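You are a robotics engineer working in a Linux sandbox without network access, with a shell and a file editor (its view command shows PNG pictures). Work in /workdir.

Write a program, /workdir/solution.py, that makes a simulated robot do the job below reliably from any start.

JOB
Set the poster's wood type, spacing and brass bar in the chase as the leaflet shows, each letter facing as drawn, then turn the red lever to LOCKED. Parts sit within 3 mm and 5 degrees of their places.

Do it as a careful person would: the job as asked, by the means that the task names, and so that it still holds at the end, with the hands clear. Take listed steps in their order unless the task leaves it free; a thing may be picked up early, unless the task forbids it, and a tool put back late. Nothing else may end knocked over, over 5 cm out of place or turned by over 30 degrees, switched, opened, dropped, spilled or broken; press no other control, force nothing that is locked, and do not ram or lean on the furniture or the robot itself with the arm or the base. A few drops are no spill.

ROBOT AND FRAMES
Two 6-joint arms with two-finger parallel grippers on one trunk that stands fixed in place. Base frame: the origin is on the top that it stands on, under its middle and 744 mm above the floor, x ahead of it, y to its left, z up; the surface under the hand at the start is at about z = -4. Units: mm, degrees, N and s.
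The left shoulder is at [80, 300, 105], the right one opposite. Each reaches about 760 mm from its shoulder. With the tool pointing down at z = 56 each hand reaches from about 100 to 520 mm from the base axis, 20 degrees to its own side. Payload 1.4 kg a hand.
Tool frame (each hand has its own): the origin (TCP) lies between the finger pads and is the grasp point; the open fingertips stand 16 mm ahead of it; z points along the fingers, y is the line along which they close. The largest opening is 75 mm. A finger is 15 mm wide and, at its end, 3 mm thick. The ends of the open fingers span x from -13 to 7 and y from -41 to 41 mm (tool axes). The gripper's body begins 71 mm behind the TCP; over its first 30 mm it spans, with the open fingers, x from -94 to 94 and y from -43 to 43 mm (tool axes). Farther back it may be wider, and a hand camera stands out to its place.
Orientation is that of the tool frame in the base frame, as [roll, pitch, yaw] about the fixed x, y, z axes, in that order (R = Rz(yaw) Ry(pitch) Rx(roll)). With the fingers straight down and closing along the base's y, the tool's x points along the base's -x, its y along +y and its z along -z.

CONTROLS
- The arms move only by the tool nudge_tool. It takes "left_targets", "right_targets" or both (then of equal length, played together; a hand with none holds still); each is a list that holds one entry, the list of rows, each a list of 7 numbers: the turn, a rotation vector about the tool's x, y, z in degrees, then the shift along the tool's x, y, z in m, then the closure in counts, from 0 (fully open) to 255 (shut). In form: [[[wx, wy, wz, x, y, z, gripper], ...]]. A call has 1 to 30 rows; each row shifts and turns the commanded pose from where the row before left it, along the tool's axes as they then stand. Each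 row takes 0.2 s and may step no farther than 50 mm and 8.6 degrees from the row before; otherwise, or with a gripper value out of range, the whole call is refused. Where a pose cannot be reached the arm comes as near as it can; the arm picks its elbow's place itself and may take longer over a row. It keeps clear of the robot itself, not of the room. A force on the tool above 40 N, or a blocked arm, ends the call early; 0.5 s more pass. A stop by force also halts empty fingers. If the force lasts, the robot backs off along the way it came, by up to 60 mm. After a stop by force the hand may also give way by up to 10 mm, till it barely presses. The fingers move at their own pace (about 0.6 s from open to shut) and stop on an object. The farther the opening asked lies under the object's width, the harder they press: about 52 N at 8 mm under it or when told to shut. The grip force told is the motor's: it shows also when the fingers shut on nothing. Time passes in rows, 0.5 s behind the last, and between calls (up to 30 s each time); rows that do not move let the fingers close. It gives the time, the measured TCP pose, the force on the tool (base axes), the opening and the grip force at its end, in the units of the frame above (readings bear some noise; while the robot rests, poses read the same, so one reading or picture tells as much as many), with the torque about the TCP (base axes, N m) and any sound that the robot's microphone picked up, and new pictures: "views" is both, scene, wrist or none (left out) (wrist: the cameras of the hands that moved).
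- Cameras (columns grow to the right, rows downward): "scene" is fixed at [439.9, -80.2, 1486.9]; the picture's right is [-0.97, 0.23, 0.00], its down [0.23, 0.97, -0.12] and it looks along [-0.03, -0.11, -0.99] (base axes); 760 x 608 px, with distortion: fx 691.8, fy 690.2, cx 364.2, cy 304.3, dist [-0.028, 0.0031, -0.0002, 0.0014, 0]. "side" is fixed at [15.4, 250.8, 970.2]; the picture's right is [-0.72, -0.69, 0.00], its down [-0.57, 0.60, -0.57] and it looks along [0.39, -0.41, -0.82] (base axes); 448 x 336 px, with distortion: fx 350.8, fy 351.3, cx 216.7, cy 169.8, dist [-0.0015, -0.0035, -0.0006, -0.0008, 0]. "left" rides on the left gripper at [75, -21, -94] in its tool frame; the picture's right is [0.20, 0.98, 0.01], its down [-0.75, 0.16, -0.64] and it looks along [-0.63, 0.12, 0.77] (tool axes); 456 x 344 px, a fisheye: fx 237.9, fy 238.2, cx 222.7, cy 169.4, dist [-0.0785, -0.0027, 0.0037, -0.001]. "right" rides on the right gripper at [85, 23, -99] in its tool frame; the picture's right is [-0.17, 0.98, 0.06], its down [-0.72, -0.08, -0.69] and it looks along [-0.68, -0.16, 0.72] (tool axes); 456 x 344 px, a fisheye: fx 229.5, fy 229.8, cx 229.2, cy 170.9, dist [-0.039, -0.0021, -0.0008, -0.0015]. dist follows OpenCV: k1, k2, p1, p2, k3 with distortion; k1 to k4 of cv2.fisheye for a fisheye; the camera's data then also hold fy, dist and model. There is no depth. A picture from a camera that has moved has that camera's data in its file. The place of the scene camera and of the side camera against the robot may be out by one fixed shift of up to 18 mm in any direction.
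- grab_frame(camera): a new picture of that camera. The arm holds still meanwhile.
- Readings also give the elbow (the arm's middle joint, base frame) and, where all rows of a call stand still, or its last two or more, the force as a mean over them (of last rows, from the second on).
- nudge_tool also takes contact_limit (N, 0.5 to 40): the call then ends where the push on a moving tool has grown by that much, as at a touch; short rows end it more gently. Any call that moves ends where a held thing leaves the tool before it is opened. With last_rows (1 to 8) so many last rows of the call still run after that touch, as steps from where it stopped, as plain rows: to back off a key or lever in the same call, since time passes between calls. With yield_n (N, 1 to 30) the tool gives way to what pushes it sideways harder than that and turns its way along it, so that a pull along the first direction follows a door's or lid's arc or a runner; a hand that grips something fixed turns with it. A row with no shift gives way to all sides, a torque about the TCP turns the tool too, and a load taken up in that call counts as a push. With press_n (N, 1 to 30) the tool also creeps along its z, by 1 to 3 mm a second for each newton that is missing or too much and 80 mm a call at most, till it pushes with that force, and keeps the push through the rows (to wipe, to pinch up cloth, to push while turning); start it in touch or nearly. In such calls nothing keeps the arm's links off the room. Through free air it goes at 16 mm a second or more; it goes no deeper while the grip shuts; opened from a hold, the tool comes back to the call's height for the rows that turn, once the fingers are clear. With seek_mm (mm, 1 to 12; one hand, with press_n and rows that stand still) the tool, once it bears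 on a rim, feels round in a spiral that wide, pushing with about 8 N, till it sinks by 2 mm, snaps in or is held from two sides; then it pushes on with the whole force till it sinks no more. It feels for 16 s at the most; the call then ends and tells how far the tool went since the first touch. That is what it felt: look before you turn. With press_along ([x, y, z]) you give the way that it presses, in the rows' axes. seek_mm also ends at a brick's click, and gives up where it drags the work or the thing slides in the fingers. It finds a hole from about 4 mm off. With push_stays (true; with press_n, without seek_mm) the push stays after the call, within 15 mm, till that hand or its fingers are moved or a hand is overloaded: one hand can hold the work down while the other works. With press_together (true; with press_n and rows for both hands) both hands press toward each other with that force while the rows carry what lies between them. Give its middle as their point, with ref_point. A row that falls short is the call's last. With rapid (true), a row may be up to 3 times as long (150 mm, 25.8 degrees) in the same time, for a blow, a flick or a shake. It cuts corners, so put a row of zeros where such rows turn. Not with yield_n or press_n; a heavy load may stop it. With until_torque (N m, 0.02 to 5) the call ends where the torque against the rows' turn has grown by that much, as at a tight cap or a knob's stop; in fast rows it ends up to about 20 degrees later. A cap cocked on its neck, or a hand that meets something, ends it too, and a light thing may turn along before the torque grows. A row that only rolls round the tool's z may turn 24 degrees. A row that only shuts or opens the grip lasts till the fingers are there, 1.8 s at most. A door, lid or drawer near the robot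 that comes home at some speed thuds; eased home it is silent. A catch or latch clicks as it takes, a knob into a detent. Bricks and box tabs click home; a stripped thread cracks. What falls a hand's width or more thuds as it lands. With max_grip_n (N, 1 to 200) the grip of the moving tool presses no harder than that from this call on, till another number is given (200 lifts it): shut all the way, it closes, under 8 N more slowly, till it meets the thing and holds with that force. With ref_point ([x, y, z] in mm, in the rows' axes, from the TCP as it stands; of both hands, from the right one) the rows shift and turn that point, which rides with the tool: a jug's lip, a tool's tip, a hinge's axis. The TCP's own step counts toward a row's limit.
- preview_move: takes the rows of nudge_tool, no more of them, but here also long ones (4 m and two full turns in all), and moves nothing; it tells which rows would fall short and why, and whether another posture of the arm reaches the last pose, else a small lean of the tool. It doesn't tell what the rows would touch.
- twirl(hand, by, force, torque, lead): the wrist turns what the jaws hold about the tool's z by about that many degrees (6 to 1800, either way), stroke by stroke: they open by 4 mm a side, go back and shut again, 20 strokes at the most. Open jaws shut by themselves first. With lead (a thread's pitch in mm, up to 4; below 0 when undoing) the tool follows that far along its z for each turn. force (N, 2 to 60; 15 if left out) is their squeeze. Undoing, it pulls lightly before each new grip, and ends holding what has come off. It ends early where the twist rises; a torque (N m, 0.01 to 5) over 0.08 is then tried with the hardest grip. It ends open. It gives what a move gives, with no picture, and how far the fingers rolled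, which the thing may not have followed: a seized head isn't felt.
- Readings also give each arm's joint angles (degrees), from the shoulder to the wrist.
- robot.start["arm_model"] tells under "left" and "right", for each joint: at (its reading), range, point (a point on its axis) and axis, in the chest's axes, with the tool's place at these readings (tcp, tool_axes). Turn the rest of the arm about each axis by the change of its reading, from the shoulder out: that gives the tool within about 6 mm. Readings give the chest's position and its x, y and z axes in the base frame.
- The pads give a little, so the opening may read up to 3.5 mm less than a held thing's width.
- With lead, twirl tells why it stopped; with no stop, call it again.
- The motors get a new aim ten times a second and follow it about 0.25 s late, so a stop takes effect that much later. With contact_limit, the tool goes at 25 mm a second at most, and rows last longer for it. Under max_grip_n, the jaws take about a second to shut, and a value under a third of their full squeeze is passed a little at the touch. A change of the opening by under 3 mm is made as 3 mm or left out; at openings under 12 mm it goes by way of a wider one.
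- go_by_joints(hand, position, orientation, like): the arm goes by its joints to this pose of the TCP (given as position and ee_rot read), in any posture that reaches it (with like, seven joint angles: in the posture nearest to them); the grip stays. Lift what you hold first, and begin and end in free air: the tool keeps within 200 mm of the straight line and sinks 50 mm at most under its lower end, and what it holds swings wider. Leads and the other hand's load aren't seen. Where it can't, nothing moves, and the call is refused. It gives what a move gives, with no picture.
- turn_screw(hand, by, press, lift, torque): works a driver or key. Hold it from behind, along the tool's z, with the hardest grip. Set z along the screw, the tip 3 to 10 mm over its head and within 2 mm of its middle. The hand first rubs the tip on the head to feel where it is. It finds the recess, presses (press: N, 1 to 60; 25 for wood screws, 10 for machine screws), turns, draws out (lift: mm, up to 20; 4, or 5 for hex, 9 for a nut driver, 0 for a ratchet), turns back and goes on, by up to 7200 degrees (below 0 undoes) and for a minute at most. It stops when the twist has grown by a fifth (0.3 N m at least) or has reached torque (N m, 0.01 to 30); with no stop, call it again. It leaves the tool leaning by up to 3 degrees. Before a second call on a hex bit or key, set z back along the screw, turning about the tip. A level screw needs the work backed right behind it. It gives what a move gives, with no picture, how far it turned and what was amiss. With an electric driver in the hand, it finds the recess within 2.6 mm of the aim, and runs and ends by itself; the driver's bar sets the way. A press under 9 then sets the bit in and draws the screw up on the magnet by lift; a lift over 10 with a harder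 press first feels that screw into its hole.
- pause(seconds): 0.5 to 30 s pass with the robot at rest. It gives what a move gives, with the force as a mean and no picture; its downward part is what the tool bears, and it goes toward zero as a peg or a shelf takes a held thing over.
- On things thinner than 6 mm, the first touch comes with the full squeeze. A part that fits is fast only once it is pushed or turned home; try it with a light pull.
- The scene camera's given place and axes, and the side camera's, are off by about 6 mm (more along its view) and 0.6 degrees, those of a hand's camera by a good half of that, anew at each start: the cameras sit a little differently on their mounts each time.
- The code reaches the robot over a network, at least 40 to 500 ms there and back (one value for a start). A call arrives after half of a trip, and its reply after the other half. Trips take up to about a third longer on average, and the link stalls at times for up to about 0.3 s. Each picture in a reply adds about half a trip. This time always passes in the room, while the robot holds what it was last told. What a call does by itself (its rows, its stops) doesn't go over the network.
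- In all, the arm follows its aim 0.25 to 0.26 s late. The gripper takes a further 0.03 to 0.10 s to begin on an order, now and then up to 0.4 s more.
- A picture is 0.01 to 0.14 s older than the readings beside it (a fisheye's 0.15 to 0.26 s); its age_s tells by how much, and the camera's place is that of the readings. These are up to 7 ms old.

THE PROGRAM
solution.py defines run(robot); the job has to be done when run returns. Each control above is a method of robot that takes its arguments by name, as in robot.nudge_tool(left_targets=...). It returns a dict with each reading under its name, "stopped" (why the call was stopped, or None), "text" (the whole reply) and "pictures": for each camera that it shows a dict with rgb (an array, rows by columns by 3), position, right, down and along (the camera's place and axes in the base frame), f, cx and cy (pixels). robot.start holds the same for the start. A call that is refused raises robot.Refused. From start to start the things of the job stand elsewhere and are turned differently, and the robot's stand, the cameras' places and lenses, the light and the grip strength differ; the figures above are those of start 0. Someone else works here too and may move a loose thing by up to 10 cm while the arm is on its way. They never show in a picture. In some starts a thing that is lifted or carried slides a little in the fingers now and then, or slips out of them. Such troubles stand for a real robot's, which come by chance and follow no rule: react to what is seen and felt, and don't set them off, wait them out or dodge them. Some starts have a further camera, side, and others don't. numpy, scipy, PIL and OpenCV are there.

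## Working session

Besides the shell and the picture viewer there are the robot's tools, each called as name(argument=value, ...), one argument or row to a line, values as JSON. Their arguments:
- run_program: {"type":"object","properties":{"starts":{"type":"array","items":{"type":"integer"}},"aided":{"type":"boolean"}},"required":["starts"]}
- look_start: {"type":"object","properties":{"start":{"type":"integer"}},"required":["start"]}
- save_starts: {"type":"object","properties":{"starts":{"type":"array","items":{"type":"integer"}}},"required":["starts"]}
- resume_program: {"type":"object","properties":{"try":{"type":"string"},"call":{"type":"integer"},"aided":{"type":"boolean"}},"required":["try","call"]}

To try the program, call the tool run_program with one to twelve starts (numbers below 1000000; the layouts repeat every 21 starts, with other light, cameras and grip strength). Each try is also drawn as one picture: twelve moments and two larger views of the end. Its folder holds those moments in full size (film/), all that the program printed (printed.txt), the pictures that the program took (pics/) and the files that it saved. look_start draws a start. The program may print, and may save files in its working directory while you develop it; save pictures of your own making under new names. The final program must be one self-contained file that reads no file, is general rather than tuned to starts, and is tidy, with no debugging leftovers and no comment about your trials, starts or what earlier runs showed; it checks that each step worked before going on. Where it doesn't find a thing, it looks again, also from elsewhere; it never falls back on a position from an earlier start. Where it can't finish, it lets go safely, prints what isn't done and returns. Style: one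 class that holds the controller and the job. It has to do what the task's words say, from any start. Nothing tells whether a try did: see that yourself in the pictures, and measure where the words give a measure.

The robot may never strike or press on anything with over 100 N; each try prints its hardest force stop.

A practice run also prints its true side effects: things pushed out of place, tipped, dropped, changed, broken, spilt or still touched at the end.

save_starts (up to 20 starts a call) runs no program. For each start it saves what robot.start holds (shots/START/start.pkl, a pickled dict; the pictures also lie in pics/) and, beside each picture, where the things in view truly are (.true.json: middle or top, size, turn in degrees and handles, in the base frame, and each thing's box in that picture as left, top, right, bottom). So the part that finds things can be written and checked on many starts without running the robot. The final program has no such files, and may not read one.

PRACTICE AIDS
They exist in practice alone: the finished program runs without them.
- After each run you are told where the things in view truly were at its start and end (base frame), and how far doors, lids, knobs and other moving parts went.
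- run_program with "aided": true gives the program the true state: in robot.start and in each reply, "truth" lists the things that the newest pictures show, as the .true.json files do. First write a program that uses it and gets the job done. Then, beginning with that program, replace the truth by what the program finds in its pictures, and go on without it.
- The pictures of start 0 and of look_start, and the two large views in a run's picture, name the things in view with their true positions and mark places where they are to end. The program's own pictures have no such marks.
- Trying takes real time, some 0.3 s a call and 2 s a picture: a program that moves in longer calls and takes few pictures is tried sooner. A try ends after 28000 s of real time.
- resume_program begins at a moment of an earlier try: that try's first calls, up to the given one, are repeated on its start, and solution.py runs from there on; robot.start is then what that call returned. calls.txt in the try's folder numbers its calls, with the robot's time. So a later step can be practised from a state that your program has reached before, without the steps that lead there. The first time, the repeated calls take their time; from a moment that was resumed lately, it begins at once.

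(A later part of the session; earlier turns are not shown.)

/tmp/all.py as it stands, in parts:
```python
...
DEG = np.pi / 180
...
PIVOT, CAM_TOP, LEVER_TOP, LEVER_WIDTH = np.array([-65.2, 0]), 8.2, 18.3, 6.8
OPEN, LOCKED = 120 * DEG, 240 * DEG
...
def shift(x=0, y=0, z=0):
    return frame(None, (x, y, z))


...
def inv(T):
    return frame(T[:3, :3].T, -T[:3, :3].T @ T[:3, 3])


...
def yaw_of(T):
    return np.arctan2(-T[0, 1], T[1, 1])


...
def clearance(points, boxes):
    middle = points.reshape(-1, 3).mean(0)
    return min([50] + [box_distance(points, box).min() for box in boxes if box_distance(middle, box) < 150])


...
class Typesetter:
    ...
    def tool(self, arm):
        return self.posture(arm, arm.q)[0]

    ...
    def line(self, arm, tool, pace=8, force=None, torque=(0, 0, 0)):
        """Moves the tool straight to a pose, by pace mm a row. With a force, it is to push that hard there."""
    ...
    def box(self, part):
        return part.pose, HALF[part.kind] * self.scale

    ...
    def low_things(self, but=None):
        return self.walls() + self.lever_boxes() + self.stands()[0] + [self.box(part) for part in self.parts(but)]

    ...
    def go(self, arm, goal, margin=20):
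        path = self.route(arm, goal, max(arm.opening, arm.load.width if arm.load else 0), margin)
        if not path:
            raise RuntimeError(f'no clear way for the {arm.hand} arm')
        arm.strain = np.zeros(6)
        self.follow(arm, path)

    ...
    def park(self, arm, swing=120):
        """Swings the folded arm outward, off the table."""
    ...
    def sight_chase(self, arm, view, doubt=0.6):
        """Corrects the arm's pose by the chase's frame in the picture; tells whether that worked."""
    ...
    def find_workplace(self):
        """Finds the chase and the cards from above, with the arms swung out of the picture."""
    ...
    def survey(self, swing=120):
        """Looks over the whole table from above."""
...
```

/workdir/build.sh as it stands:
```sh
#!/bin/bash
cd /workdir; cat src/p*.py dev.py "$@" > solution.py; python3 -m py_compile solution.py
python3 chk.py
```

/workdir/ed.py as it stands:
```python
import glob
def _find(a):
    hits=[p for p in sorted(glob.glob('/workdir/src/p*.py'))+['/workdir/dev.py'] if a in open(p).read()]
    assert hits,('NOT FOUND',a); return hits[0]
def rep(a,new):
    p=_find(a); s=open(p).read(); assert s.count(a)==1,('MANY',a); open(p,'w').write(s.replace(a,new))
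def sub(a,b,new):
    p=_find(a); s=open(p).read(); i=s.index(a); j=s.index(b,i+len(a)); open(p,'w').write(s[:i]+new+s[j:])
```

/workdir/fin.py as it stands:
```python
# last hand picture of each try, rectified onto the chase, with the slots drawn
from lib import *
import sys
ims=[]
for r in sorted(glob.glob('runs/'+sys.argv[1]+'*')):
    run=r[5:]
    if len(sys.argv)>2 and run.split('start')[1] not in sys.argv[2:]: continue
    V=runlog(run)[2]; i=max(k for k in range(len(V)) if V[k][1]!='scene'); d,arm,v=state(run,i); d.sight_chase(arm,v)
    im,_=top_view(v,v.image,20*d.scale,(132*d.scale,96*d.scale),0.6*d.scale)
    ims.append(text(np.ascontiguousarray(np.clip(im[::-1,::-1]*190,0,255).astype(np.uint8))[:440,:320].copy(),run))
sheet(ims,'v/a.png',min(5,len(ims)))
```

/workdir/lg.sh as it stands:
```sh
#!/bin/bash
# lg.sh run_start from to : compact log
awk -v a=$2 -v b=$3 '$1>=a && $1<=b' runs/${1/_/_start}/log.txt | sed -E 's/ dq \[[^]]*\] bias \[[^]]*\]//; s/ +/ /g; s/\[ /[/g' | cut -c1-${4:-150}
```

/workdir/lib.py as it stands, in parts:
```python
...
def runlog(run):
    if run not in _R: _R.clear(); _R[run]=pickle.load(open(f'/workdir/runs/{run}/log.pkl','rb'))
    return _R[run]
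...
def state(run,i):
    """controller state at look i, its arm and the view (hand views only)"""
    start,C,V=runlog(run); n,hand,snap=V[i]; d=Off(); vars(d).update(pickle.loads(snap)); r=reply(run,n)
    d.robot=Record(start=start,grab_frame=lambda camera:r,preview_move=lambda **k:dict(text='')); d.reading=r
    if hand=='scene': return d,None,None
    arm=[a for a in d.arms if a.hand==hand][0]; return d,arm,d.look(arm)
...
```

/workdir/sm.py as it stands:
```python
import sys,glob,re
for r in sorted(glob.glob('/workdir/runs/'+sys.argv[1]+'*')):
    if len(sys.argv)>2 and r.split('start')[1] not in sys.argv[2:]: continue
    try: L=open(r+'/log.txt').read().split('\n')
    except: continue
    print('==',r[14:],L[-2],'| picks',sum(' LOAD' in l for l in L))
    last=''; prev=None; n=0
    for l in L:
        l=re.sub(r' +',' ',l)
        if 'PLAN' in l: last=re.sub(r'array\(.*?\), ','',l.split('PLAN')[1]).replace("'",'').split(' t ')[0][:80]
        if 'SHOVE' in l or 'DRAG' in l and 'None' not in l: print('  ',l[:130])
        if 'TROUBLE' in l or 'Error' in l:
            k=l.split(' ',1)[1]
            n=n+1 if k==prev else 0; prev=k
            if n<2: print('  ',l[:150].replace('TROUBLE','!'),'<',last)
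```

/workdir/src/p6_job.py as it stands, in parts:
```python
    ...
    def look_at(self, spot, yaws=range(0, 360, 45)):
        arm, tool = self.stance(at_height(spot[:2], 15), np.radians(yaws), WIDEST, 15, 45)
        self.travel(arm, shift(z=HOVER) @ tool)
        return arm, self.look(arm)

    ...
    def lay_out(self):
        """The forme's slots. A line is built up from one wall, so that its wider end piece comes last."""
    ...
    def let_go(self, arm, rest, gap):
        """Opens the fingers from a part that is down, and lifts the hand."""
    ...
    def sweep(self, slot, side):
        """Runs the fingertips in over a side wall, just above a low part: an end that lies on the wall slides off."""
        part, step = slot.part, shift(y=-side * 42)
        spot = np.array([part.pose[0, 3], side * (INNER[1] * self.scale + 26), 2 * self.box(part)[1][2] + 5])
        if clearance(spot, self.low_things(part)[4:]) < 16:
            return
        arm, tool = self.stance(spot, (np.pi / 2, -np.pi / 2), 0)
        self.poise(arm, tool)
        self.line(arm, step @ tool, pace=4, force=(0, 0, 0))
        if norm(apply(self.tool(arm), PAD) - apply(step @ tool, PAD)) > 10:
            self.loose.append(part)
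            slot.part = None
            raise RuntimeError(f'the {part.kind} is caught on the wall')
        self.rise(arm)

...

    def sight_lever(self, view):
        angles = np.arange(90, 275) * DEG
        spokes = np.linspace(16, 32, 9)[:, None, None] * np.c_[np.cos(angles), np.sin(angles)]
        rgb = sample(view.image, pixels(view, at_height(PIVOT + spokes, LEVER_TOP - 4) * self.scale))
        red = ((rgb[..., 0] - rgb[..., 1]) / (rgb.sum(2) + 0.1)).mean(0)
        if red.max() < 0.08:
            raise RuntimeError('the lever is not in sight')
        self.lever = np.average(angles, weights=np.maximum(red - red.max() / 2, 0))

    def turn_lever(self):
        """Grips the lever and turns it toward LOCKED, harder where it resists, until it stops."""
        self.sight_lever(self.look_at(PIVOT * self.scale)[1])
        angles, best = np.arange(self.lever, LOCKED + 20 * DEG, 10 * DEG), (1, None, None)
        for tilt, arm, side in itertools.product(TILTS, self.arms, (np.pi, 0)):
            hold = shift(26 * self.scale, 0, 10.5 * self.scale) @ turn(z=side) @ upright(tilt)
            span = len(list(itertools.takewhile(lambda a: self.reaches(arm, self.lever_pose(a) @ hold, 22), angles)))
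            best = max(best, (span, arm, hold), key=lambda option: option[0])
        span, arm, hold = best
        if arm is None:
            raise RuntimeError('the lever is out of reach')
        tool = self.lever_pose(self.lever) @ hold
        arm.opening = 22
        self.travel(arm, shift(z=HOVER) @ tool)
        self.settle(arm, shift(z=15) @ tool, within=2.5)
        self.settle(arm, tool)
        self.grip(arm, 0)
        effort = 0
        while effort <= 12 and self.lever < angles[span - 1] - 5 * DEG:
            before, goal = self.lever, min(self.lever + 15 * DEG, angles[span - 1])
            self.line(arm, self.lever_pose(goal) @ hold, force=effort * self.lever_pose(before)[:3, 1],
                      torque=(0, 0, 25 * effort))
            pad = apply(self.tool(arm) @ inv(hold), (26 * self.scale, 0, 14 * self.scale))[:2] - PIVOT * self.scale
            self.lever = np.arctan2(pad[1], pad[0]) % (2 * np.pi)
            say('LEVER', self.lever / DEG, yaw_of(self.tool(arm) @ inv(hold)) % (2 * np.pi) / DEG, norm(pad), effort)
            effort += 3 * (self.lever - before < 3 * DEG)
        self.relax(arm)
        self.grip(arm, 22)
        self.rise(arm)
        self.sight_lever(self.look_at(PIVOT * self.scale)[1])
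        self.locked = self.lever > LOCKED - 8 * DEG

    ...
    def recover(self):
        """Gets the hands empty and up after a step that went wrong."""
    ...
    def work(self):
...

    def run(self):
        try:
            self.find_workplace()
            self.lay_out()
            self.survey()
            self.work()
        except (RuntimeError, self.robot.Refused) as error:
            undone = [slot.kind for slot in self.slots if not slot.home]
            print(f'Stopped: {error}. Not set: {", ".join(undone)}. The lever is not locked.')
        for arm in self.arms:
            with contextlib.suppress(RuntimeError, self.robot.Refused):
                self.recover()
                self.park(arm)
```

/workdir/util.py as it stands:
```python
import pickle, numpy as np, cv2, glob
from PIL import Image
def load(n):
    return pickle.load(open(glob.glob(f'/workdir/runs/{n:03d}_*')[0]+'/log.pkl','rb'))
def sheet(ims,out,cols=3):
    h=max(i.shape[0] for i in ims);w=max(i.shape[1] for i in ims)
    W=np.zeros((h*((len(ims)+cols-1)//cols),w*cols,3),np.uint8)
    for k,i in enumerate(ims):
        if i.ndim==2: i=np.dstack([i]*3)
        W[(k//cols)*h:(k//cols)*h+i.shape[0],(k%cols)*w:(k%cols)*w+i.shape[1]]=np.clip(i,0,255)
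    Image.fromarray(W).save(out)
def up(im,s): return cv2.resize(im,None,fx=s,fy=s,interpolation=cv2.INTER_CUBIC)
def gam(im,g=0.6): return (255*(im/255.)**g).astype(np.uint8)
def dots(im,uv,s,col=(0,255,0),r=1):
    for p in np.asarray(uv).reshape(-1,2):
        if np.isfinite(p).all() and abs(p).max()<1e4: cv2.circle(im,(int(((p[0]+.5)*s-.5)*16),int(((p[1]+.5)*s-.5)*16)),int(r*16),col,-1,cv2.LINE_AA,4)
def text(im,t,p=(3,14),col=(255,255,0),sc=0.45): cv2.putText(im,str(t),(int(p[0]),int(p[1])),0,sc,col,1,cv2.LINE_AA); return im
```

```bash
cd /workdir && cat > e2.py <<'E'
from ed import *
rep("if clearance(spot, self.low_things(part)[4:]) < 16:", "if clearance(spot, [self.box(other) for other in self.loose]) < 10:")
sub("    def run(self):\n", "                self.park(arm)\n", '''    def give_up_load(self, arm):
        """Lowers the load where the hand is until it bears on something, and lets go."""
        for _ in range(30):
            goal = shift(z=-8) @ self.tool(arm)
            self.line(arm, goal, pace=2, force=(0, 0, 0))
            if self.tool(arm)[2, 3] - goal[2, 3] > 6:
                break
        self.let_go(arm, arm.load.pose, 7)

    def run(self):
        try:
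            self.find_workplace()
            self.lay_out()
            self.survey()
            self.work()
        except (RuntimeError, self.robot.Refused) as error:
            undone = ', '.join(slot.kind for slot in self.slots if not slot.home) if self.slots else 'all parts'
            print(f'Stopped: {error}. Not set: {undone or "none"}. The lever is not locked.')
        with contextlib.suppress(RuntimeError, self.robot.Refused):
            self.recover()
        for arm in self.arms:
            with contextlib.suppress(RuntimeError, self.robot.Refused):
                if arm.load:
                    self.give_up_load(arm)
''')
E
python3 e2.py && ./build.sh && tail -22 src/p6_job.py
```

```text
find_parts undefined {'DEBUG'}
turn_lever undefined {'say'}
work undefined {'say'}
            if self.tool(arm)[2, 3] - goal[2, 3] > 6:
                break
        self.let_go(arm, arm.load.pose, 7)

    def run(self):
        try:
            self.find_workplace()
            self.lay_out()
            self.survey()
            self.work()
        except (RuntimeError, self.robot.Refused) as error:
            undone = ', '.join(slot.kind for slot in self.slots if not slot.home) if self.slots else 'all parts'
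            print(f'Stopped: {error}. Not set: {undone or "none"}. The lever is not locked.')
        with contextlib.suppress(RuntimeError, self.robot.Refused):
            self.recover()
        for arm in self.arms:
            with contextlib.suppress(RuntimeError, self.robot.Refused):
                if arm.load:
                    self.give_up_load(arm)
                self.park(arm)
```

run_program(
  starts=[30,24,28,25],
)

```text
start 30: the program ran to its end; ended at 1417 s after 730 calls; force stops 0; side effects: none; picture: runs/021_start30/film.png
truly, at the start (base frame, mm): poster letter p middle [413.0, -517.0, 6.0], turned 54.0 degrees; poster letter r middle [365.0, -64.0, 6.0], turned 36.0 degrees; poster letter i middle [210.0, 51.0, 6.0], turned -179.0 degrees; poster letter n middle [260.0, -447.0, 6.0], turned 122.0 degrees; poster letter t middle [415.0, -602.0, 6.0], turned 113.0 degrees; narrow spacing block middle [471.0, -353.0, 2.0], turned 0.0 degrees; reglet strip middle [345.0, 60.0, 2.0], turned -37.0 degrees; poster letter f middle [353.0, -376.0, 6.0], turned -1.0 degrees; poster letter a middle [332.0, 173.0, 6.0], turned -4.0 degrees; poster letter i middle [158.0, -271.0, 6.0], turned -71.0 degrees; poster letter r middle [247.0, -50.0, 6.0], turned 105.0 degrees; wide spacing block middle [339.0, -493.0, 2.0], turned -81.0 degrees; reglet strip middle [309.0, -683.0, 2.0], turned -84.0 degrees; poster letter m middle [179.0, -607.0, 6.0], turned -42.0 degrees; poster letter a middle [115.0, 22.0, 6.0], turned 99.0 degrees; poster letter y middle [85.0, -555.0, 6.0], turned 136.0 degrees
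truly, at the end (base frame, mm): poster letter p middle [442.0, -283.0, 11.0], turned -85.0 degrees; poster letter r middle [440.0, -253.0, 11.0], turned -85.0 degrees; poster letter i middle [381.0, -234.0, 11.0], turned 95.0 degrees; poster letter n middle [435.0, -205.0, 11.0], turned -85.0 degrees; poster letter t middle [433.0, -174.0, 11.0], turned -85.0 degrees; narrow spacing block middle [431.0, -150.0, 7.0], turned 95.0 degrees; reglet strip middle [408.0, -222.0, 7.0], turned 95.0 degrees; poster letter f middle [386.0, -290.0, 11.0], turned -85.0 degrees; poster letter a middle [325.0, -246.0, 11.0], turned -85.0 degrees; poster letter i middle [438.0, -230.0, 11.0], turned 95.0 degrees; poster letter r middle [379.0, -211.0, 11.0], turned -85.0 degrees; wide spacing block middle [376.0, -171.0, 7.0], turned 95.0 degrees; reglet strip middle [352.0, -227.0, 7.0], turned 95.0 degrees; poster letter m middle [329.0, -285.0, 11.0], turned -85.0 degrees; poster letter a middle [383.0, -260.0, 11.0], turned -85.0 degrees; poster letter y middle [322.0, -212.0, 11.0], turned -85.0 degrees

start 24: the program ran to its end; ended at 1364 s after 815 calls; force stops 0; side effects: none; picture: runs/021_start24/film.png
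truly, at the start (base frame, mm): poster letter p middle [327.0, 50.0, 10.0], turned -123.0 degrees; poster letter r middle [245.0, -391.0, 10.0], turned -173.0 degrees; poster letter i middle [347.0, -24.0, 10.0], turned 101.0 degrees; poster letter n middle [394.0, -682.0, 10.0], turned 35.0 degrees; poster letter t middle [314.0, 172.0, 10.0], turned -19.0 degrees; narrow spacing block middle [86.0, -495.0, 5.0], turned -48.0 degrees; reglet strip middle [227.0, -16.0, 5.0], turned 102.0 degrees; poster letter f middle [160.0, -150.0, 10.0], turned -73.0 degrees; poster letter a middle [384.0, -592.0, 10.0], turned -46.0 degrees; poster letter i middle [203.0, -554.0, 10.0], turned -33.0 degrees; poster letter r middle [343.0, -496.0, 10.0], turned -100.0 degrees; wide spacing block middle [431.0, 43.0, 5.0], turned 160.0 degrees; reglet strip middle [447.0, -494.0, 5.0], turned 90.0 degrees; poster letter m middle [378.0, -389.0, 10.0], turned -119.0 degrees; poster letter a middle [410.0, 137.0, 10.0], turned -151.0 degrees; poster letter y middle [103.0, 57.0, 10.0], turned 163.0 degrees
truly, at the end (base frame, mm): poster letter p middle [467.0, -261.0, 15.0], turned -83.0 degrees; poster letter r middle [464.0, -230.0, 15.0], turned -83.0 degrees; poster letter i middle [461.0, -207.0, 15.0], turned -83.0 degrees; poster letter n middle [458.0, -181.0, 15.0], turned -83.0 degrees; poster letter t middle [454.0, -149.0, 15.0], turned -83.0 degrees; narrow spacing block middle [339.0, -164.0, 10.0], turned -83.0 degrees; reglet strip middle [431.0, -199.0, 10.0], turned -83.0 degrees; poster letter f middle [409.0, -269.0, 15.0], turned -83.0 degrees; poster letter a middle [346.0, -226.0, 15.0], turned -83.0 degrees; poster letter i middle [403.0, -212.0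, 15.0], turned 97.0 degrees; poster letter r middle [400.0, -188.0, 15.0], turned -83.0 degrees; wide spacing block middle [395.0, -147.0, 10.0], turned -83.0 degrees; reglet strip middle [373.0, -205.0, 10.0], turned -83.0 degrees; poster letter m middle [350.0, -267.0, 15.0], turned -83.0 degrees; poster letter a middle [406.0, -238.0, 15.0], turned -83.0 degrees; poster letter y middle [342.0, -191.0, 15.0], turned -83.0 degrees

start 28: the program ran to its end; ended at 1245 s after 729 calls; force stops 0; side effects: none; picture: runs/021_start28/film.png
truly, at the start (base frame, mm): poster letter p middle [141.0, -169.0, 12.0], turned 53.0 degrees; poster letter r middle [184.0, -22.0, 12.0], turned 50.0 degrees; poster letter i middle [615.0, -470.0, 12.0], turned -123.0 degrees; poster letter n middle [425.0, 39.0, 12.0], turned 159.0 degrees; poster letter t middle [132.0, -631.0, 12.0], turned 69.0 degrees; narrow spacing block middle [394.0, -507.0, 7.0], turned 98.0 degrees; reglet strip middle [121.0, 144.0, 7.0], turned 89.0 degrees; poster letter f middle [356.0, 26.0, 12.0], turned -111.0 degrees; poster letter a middle [203.0, -461.0, 12.0], turned 95.0 degrees; poster letter i middle [244.0, -92.0, 12.0], turned 55.0 degrees; poster letter r middle [274.0, -614.0, 12.0], turned 65.0 degrees; wide spacing block middle [207.0, -390.0, 7.0], turned -35.0 degrees; reglet strip middle [290.0, -439.0, 7.0], turned 114.0 degrees; poster letter m middle [504.0, -538.0, 12.0], turned 33.0 degrees; poster letter a middle [365.0, 131.0, 12.0], turned -10.0 degrees; poster letter y middle [386.0, -43.0, 12.0], turned -147.0 degrees
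truly, at the end (base frame, mm): poster letter p middle [434.0, -280.0, 17.0], turned -84.0 degrees; poster letter r middle [431.0, -250.0, 17.0], turned -84.0 degrees; poster letter i middle [372.0, -233.0, 17.0], turned 96.0 degrees; poster letter n middle [425.0, -203.0, 17.0], turned -84.0 degrees; poster letter t middle [422.0, -171.0, 17.0], turned -84.0 degrees; narrow spacing block middle [310.0, -187.0, 13.0], turned -84.0 degrees; reglet strip middle [343.0, -226.0, 13.0], turned -84.0 degrees; poster letter f middle [378.0, -288.0, 17.0], turned -84.0 degrees; poster letter a middle [375.0, -258.0, 17.0], turned -84.0 degrees; poster letter i middle [428.0, -227.0, 17.0], turned -84.0 degrees; poster letter r middle [369.0, -210.0, 17.0], turned -84.0 degrees; wide spacing block middle [365.0, -170.0, 13.0], turned 96.0 degrees; reglet strip middle [399.0, -220.0, 13.0], turned -84.0 degrees; poster letter m middle [321.0, -285.0, 17.0], turned -84.0 degrees; poster letter a middle [317.0, -246.0, 17.0], turned -84.0 degrees; poster letter y middle [313.0, -212.0, 17.0], turned -84.0 degrees

start 25: the program ran to its end; ended at 1322 s after 862 calls; force stops 0; side effects: none; picture: runs/021_start25/film.png
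truly, at the start (base frame, mm): poster letter p middle [184.0, -107.0, 2.0], turned 44.0 degrees; poster letter r middle [120.0, -447.0, 2.0], turned 87.0 degrees; poster letter i middle [151.0, 105.0, 2.0], turned -137.0 degrees; poster letter n middle [301.0, -719.0, 2.0], turned -141.0 degrees; poster letter t middle [372.0, 59.0, 2.0], turned -180.0 degrees; narrow spacing block middle [164.0, -518.0, -2.0], turned -164.0 degrees; reglet strip middle [450.0, -62.0, -2.0], turned -98.0 degrees; poster letter f middle [117.0, -217.0, 2.0], turned -23.0 degrees; poster letter a middle [240.0, -461.0, 2.0], turned 80.0 degrees; poster letter i middle [367.0, 169.0, 2.0], turned -130.0 degrees; poster letter r middle [275.0, -110.0, 2.0], turned 44.0 degrees; wide spacing block middle [132.0, -598.0, -2.0], turned 34.0 degrees; reglet strip middle [353.0, -492.0, -2.0], turned 3.0 degrees; poster letter m middle [348.0, -436.0, 2.0], turned 16.0 degrees; poster letter a middle [127.0, -364.0, 2.0], turned 22.0 degrees; poster letter y middle [260.0, -396.0, 2.0], turned -80.0 degrees
truly, at the end (base frame, mm): poster letter p middle [423.0, -320.0, 7.0], turned -84.0 degrees; poster letter r middle [364.0, -256.0, 7.0], turned -84.0 degrees; poster letter i middle [418.0, -273.0, 7.0], turned 96.0 degrees; poster letter n middle [415.0, -251.0, 7.0], turned 96.0 degrees; poster letter t middle [412.0, -222.0, 7.0], turned -84.0 degrees; narrow spacing block middle [409.0, -200.0, 3.0], turned 96.0 degrees; reglet strip middle [340.0, -272.0, 3.0], turned 96.0 degrees; poster letter f middle [372.0, -328.0, 7.0], turned -84.0 degrees; poster letter a middle [369.0, -300.0, 7.0], turned -84.0 degrees; poster letter i middle [366.0, -277.0, 7.0], turned -84.0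 degrees; poster letter r middle [420.0, -294.0, 7.0], turned -84.0 degrees; wide spacing block middle [360.0, -220.0, 3.0], turned -84.0 degrees; reglet strip middle [391.0, -266.0, 3.0], turned -84.0 degrees; poster letter m middle [320.0, -325.0, 7.0], turned -84.0 degrees; poster letter a middle [316.0, -289.0, 7.0], turned -84.0 degrees; poster letter y middle [313.0, -258.0, 7.0], turned -84.0 degrees
```

```bash
cd /workdir && export OMP_NUM_THREADS=1 && python3 sm.py 021 | cut -c1-150; python3 fin.py 021; grep -n "DOWN bar" runs/021*/log.txt; n=$(grep "DOWN bar" runs/021_start30/log.txt | tail -1 | cut -d' ' -f1); ./lg.sh 021_30 $((n-7)) $((n+22)) 130
```

```text
== 021_start24 815 time 1305 in calls 1169 sim 1364.0 | picks 23
   732 ! the bar does not lie as it seemed to <  bar (-81.8 -484.5 2.1 y105.1 t0.0) (right, 2, 0, 10, 1.5, False) 0.1s
== 021_start25 862 time 1249 in calls 1106 sim 1321.6 | picks 20
   290 SHOVE F (-202.8 52.3 5.7 y-23.2 t0.0) ('left', array([ 45.99, -534.85, -58.08]), '(-204.2 13.9 14.9 y-15.5 t22.7)', array([ 4.
   299 ! the left arm fell short <  F (-202.8 52.3 5.7 y-23.2 t0.0) None 12.8s
   339 SHOVE F (-202.8 52.3 5.7 y-23.8 t0.0) ('left', array([ 45.99, -534.85, -58.08]), '(-199.6 11.7 14.2 y-30.3 t32.6)', array([ 0.
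   445 ! the I is not where it was <  I (-25.1 251.3 5.7 y0.2 t0.0) (right, 0, 0, 0, 0.0, False) 0.1s
   682 SHOVE A (-196.8 -94.8 5.7 y19.9 t0.0) ('right', array([ 56.08, -81.66, -58.54]), '(-201.5 -55.7 13.1 y37.3 t36.6)', array([ 19
== 021_start28 729 time 1238 in calls 1104 sim 1245.2 | picks 21
   309 DRAG I (253.9 -271.5 6.3 y50.9 t0.0) ('right', 3, 12, 36, '(193.9 -256.5 6.3 y50.9 t0.0)') 0.9s
   326 ! the I does not lie as it seemed to <  I (196.5 -253.8 6.3 y50.7 t0.0) (right, 3, 0, 28, 4.7, (0.0 -175.0 6.3 y-0.0 t0
== 021_start30 730 time 1302 in calls 1172 sim 1416.7 | picks 21
runs/021_start24/log.txt:967:748  DOWN bar [ 2.22  1.03 -1.64] [ 0.24  0.42 -0.01]
runs/021_start25/log.txt:971:782  DOWN bar [ 2.63 -0.07 -2.24] [ 0.03 -0.79 -0.05]
runs/021_start28/log.txt:912:665  DOWN bar [-3.38  0.96 -2.9 ] [0.13 1.12 0.42]
runs/021_start30/log.txt:900:664  DOWN bar [ 3.32  0.11 -3.73] [-0.54  0.26 -0.27]
657 mv r 30 (-156.3 -18.6 58.3 y-89.6 t6.6) [1.02 -2.65 -1. ] e144 w 12.8 [1.9, 1.6, -1.8] 
658 mv r 2 T (-156.5 -18.5 58.3 y-89.5 t6.6) [-0.2 0.02 -0. ] e144 w 12.8 [2.0, 0.6, -0.6] 
658 look 80 right
658 edges chase_edges 75 0.81 [0.08 -0.12 -0.47] [0.08 0.03 0.23]
658 LOAD bar [214.88 311.65 -30.57] [-10.06 1.18 170.32] mis 0.19 hue 0.12 shown 1.00 ok w -0.2
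659 mv r 14 (-51.9 -11.0 50.3 y-89.9 t6.1) [0.27 0.36 -1.74] e128 w 12.8 [-2.8, 0.3, -4.4] 
660 mv r 2 (-52.8 -9.6 33.5 y-90.0 t5.7) [-0.52 0.86 -1.38] e131 w 12.8 [0.0, -0.5, -0.3] 
661 mv r 1 (-53.1 -10.2 34.8 y-90.0 t5.6) [-0.74 -0.22 -0.08] e131 w 12.8 [0.5, 0.4, -4.0] 
662 mv r 2 T (-51.6 -10.3 29.4 y-90.0 t5.6) [0.67 0.25 -0.5 ] e131 w 12.8 [-0.4, 0.7, -1.8] 
663 mv r 5 T (-50.3 -23.7 27.6 y-90.2 t3.8) [-1.2 5.88 0.13] e130 w 12.8 [-2.5, 2.8, -3.6] 
664 mv r 8 T (-49.1 -21.4 16.4 y-90.3 t1.3) [-0.09 3.04 2.12] e132 w 12.8 [0.0, -2.5, 5.9] 
664 DOWN bar [3.32 0.11 -3.73] [-0.54 0.26 -0.27]
665 mv r 1 T (-49.2 -20.7 16.8 y-90.3 t1.0) [-0.05 0.4 0.44] e132 w 12.8 [-1.7, -1.4, -0.9] 
666 mv r 3 T (-50.7 -21.2 16.8 y-90.1 t1.3) [-1.5 -0.36 0.42] e131 w 18.2 [-0.9, -1.5, -0.2] 
667 mv r 7 (-50.7 -21.8 66.2 y-90.0 t1.3) [0.03 -0.84 -0.03] e123 w 21.8 [-0.1, 0.1, -1.1] 
669 mv r 5 (-48.2 99.5 77.2 y-90.2 t9.9) [0.47 -1.49 -0.82] e122 w 0.0 [0.8, -1.0, 1.6] 
670 mv r 4 (-49.0 101.5 48.8 y-90.2 t9.8) [0.3 -0.31 0.2 ] e127 w 0.0 [0.5, -1.3, 1.6] 
671 mv r 2 (-49.4 102.3 35.3 y-90.0 t10.0) [-0.11 0.48 -0.69] e129 w 0.0 [-1.3, -1.3, 0.3] 
672 mv r 11 T (-48.5 61.1 35.5 y-90.0 t9.9) [1.22 0.36 -0.51] e130 w 0.0 [1.2, 1.5, 0.6] 
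673 mv r 3 (-47.9 61.1 57.3 y-90.0 t9.8) [0.57 0.03 -0.53] e127 w 0.0 [0.5, -0.1, -1.8] 
675 mv r 7 (-48.7 -102.1 77.6 y-90.3 t0.2) [0.52 2.51 -0.18] e118 w 0.0 [-0.4, -0.3, 0.1] 
676 mv r 4 (-49.4 -103.6 48.5 y-90.3 t0.4) [-0.12 1.01 0.19] e123 w 0.0 [-1.6, 0.0, 0.9] 
677 mv r 2 (-49.4 -104.0 35.1 y-90.3 t0.4) [-0.14 0.63 -0.62] e125 w 0.0 [1.0, -0.1, 0.6] 
678 mv r 11 T (-50.3 -64.7 35.2 y-90.1 t0.1) [-1.01 -1.21 -0.54] e128 w 0.0 [2.2, -1.3, 0.8] 
679 mv r 3 (-50.2 -65.2 57.3 y-90.1 t0.4) [0.07 -1.31 -0.27] e125 w 0.0 [1.0, -0.4, -1.2] 
681 mv r 3 (-51.4 -22.8 64.7 y-89.9 t1.4) [-0.79 -0.28 -1.54] e123 w 0.0 [1.3, -0.5, -0.2] 
682 mv r 2 T (-53.4 -22.3 63.1 y-89.9 t1.9) [-1.95 0.49 -1.63] e124 w 75.1 [0.8, -0.7, 0.5] 
682 look 81 right
682 edges chase_edges 80 0.96 [-0.14 0.47 -0.18] [0.11 0.14 0.26]
682 refit bar [6.19 -1.71 -0.45] [-0.18 -0.32 0.26] mis 0.08 hue 0.04 shown 0.96 ok
683 mv r 7 (-67.7 27.0 48.8 y-89.7 t0.4) [-0.19 -0.8 0.53] e130 w 0.0 [1.0, -0.9, 0.1] 
684 mv r 4 (-66.2 27.8 22.0 y-89.7 t0.3) [1.26 -0.01 0.54] e134 w 0.0 [0.6, -1.0, 0.7] 
685 mv r 4 T (-52.0 28.0 23.3 y-90.3 t0.4) [-12.42 0.23 -3.42] e131 w 0.0 [-5.0, 0.1, 0.2] 
686 mv r 2 (-60.8 27.7 21.9 y-89.9 t0.2) [-3.06 0.3 0.38] e133 w 0.0 [2.2, 1.1, -0.1] 
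```

View /workdir/v/a.png

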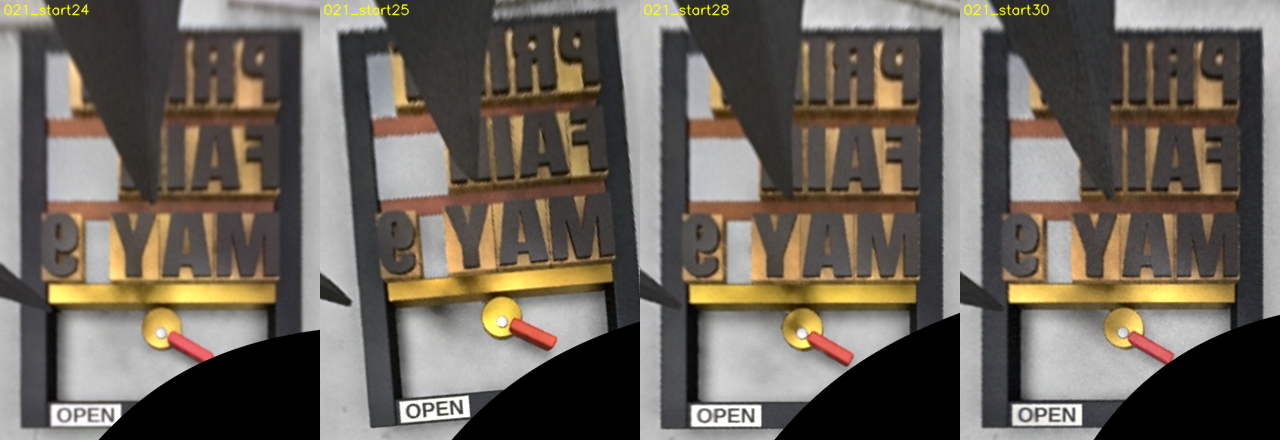

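```bash
cd /workdir && python3 - <<'E'
import glob
for f in sorted(glob.glob('runs/019*/log.txt')+glob.glob('runs/02*/log.txt')):
    L=[l.split() for l in open(f) if ' LEVER ' in l]
    if L: print(f[5:-8].replace('_start','_'),' '.join('%.0f/%.0f:%s'%(float(l[2]),float(l[3]),l[5]) for l in L[-8:]))
E
export OMP_NUM_THREADS=1; python3 - <<'E'
from lib import *
for run in sorted(p[5:] for p in glob.glob('runs/02*')):
    V=runlog(run)[2]; out=[]
    for i in (-2,-1):
        d,arm,v=state(run,len(V)+i); T=v.pose; d.sight_lever(v); a=d.lever/DEG; ok=d.sight_chase(arm,v,5); d.sight_lever(v)
        D=T@inv(v.pose); out.append('%.1f %.1f %s chase %s %.1f'%(a,d.lever/DEG,ok,D[:2,3].round(1),yaw_of(D)/DEG))
    print(run,*out,sep=' | ')
E
```

```text
019_10 223/223:0 235/235:0 240/242:0 241/244:0 243/245:3 244/246:6 245/246:9 246/247:12
019_22 211/214:0 221/224:0 230/233:0 236/240:0 237/243:0 239/243:3 241/245:6 254/248:9
019_26 215/217:0 225/228:0 234/237:0 238/242:0 238/244:0 239/244:3 241/245:6 259/246:9
019_4 202/203:0 213/215:0 223/226:0 234/236:0 237/242:0 238/244:0 241/245:3 249/247:6
019_6 218/219:0 229/230:0 239/240:0 240/245:0 241/246:3 242/246:6 243/247:9 245/247:12
020_21 220/222:0 231/233:0 239/241:0 239/244:0 242/244:3 243/245:6 245/245:9 246/245:12
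020_23 224/228:0 234/237:0 237/242:0 238/243:0 240/245:3 241/245:6 243/246:9 243/246:12
020_24 216/217:0 228/229:0 240/240:0 240/243:0 242/243:3 244/243:6 245/244:9 247/245:12
020_25 207/208:0 219/219:0 231/231:0 240/241:0 241/243:0 244/243:3 244/243:3 256/245:6
020_27 218/221:0 229/230:0 239/240:0 240/244:0 241/244:3 243/244:6 244/245:9 246/245:12
020_28 224/223:0 238/237:0 242/245:0 243/247:0 245/249:3 246/251:6 247/252:9 264/254:12
020_29 226/230:0 232/238:0 236/242:0 237/244:0 238/245:3 240/247:6 241/248:9 242/249:12
020_30 222/222:0 235/235:0 240/242:0 241/243:0 243/243:3 244/243:6 245/244:9 247/245:12
020_31 207/206:0 222/221:0 238/236:0 242/242:0 242/242:0 245/243:3 245/243:3 246/243:6
021_24 214/215:0 227/227:0 240/240:0 241/243:0 243/244:3 244/244:6 246/245:9 247/245:12
021_25 222/221:0 234/234:0 241/242:0 242/243:0 245/244:3 244/244:3 246/244:6 268/247:9
021_28 220/219:0 235/233:0 242/242:0 242/244:0 245/244:3 246/245:6 247/245:9 249/246:12
021_30 220/221:0 233/234:0 240/242:0 240/243:0 243/243:3 244/244:6 245/244:9 246/245:12
020_start21 | 121.1 121.4 True chase [0.  0.2] -0.1 | 238.3 238.9 True chase [-0.1  0.3] -0.1
020_start23 | 122.1 121.6 True chase [-0.5  0.6] 0.0 | 237.6 240.1 True chase [-1.   0.8] 0.0
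020_start24 | 120.1 122.7 True chase [0.6 1.9] 0.0 | 238.4 239.5 True chase [0.1 1.6] -0.1
020_start25 | 120.7 122.7 True chase [1.3 0.2] 0.0 | 252.3 238.2 True chase [ 3.4 -3.3] 2.1
020_start27 | 121.7 122.0 True chase [-0.3  0.8] -0.0 | 238.7 239.1 True chase [-0.3 -0.1] -0.1
020_start28 | 119.9 121.5 True chase [ 1.4 -1. ] -0.0 | 263.4 238.6 True chase [ 4.9 -6.5] 3.9
020_start29 | 123.8 122.7 True chase [-1.   0.4] -0.1 | 238.0 240.5 True chase [-1.2  0.7] 0.2
020_start30 | 120.5 121.0 True chase [ 0.5 -0.7] 0.1 | 239.4 239.3 True chase [0.2 0.5] 0.1
020_start31 | 120.6 122.2 True chase [ 1.6 -1.1] -0.1 | 239.9 240.0 True chase [0.5 0.8] -0.1
021_start24 | 121.2 121.3 True chase [ 0.5 -1. ] -0.0 | 238.5 239.3 True chase [0.2 1.4] -0.1
021_start25 | 121.1 123.5 True chase [1.2 0.7] 0.0 | 268.5 237.9 True chase [ 7.5 -7.5] 4.8
021_start28 | 122.0 123.7 True chase [1.3 0.9] 0.1 | 240.3 238.7 True chase [1.3 0.6] 0.2
021_start30 | 120.8 121.1 True chase [ 0.3 -0.4] -0.0 | 239.1 239.3 True chase [-0.1  0.5] 0.1
```

```bash
cd /workdir && cat > e3.py <<'E'
from ed import *
rep("""    def sight_lever(self, view):
""", """    def sight_lever(self):
        arm, view = self.look_at(PIVOT * self.scale)
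        self.sight_chase(arm, view, 3)
""")
rep('''until it stops."""
        self.sight_lever(self.look_at(PIVOT * self.scale)[1])''', '''as far as its stop."""
        self.sight_lever()''')
rep("self.sight_lever(self.look_at(PIVOT * self.scale)[1])", "self.sight_lever()")
rep("while effort <= 12 and self.lever <", "while effort <= (3 if self.lever > LOCKED - 8 * DEG else 12) and self.lever <")
rep("self.locked = self.lever > LOCKED - 8 * DEG", "self.locked = self.lever > LOCKED - 6 * DEG")
E
python3 e3.py && ./build.sh
```

```text
find_parts undefined {'DEBUG'}
turn_lever undefined {'say'}
work undefined {'say'}
```

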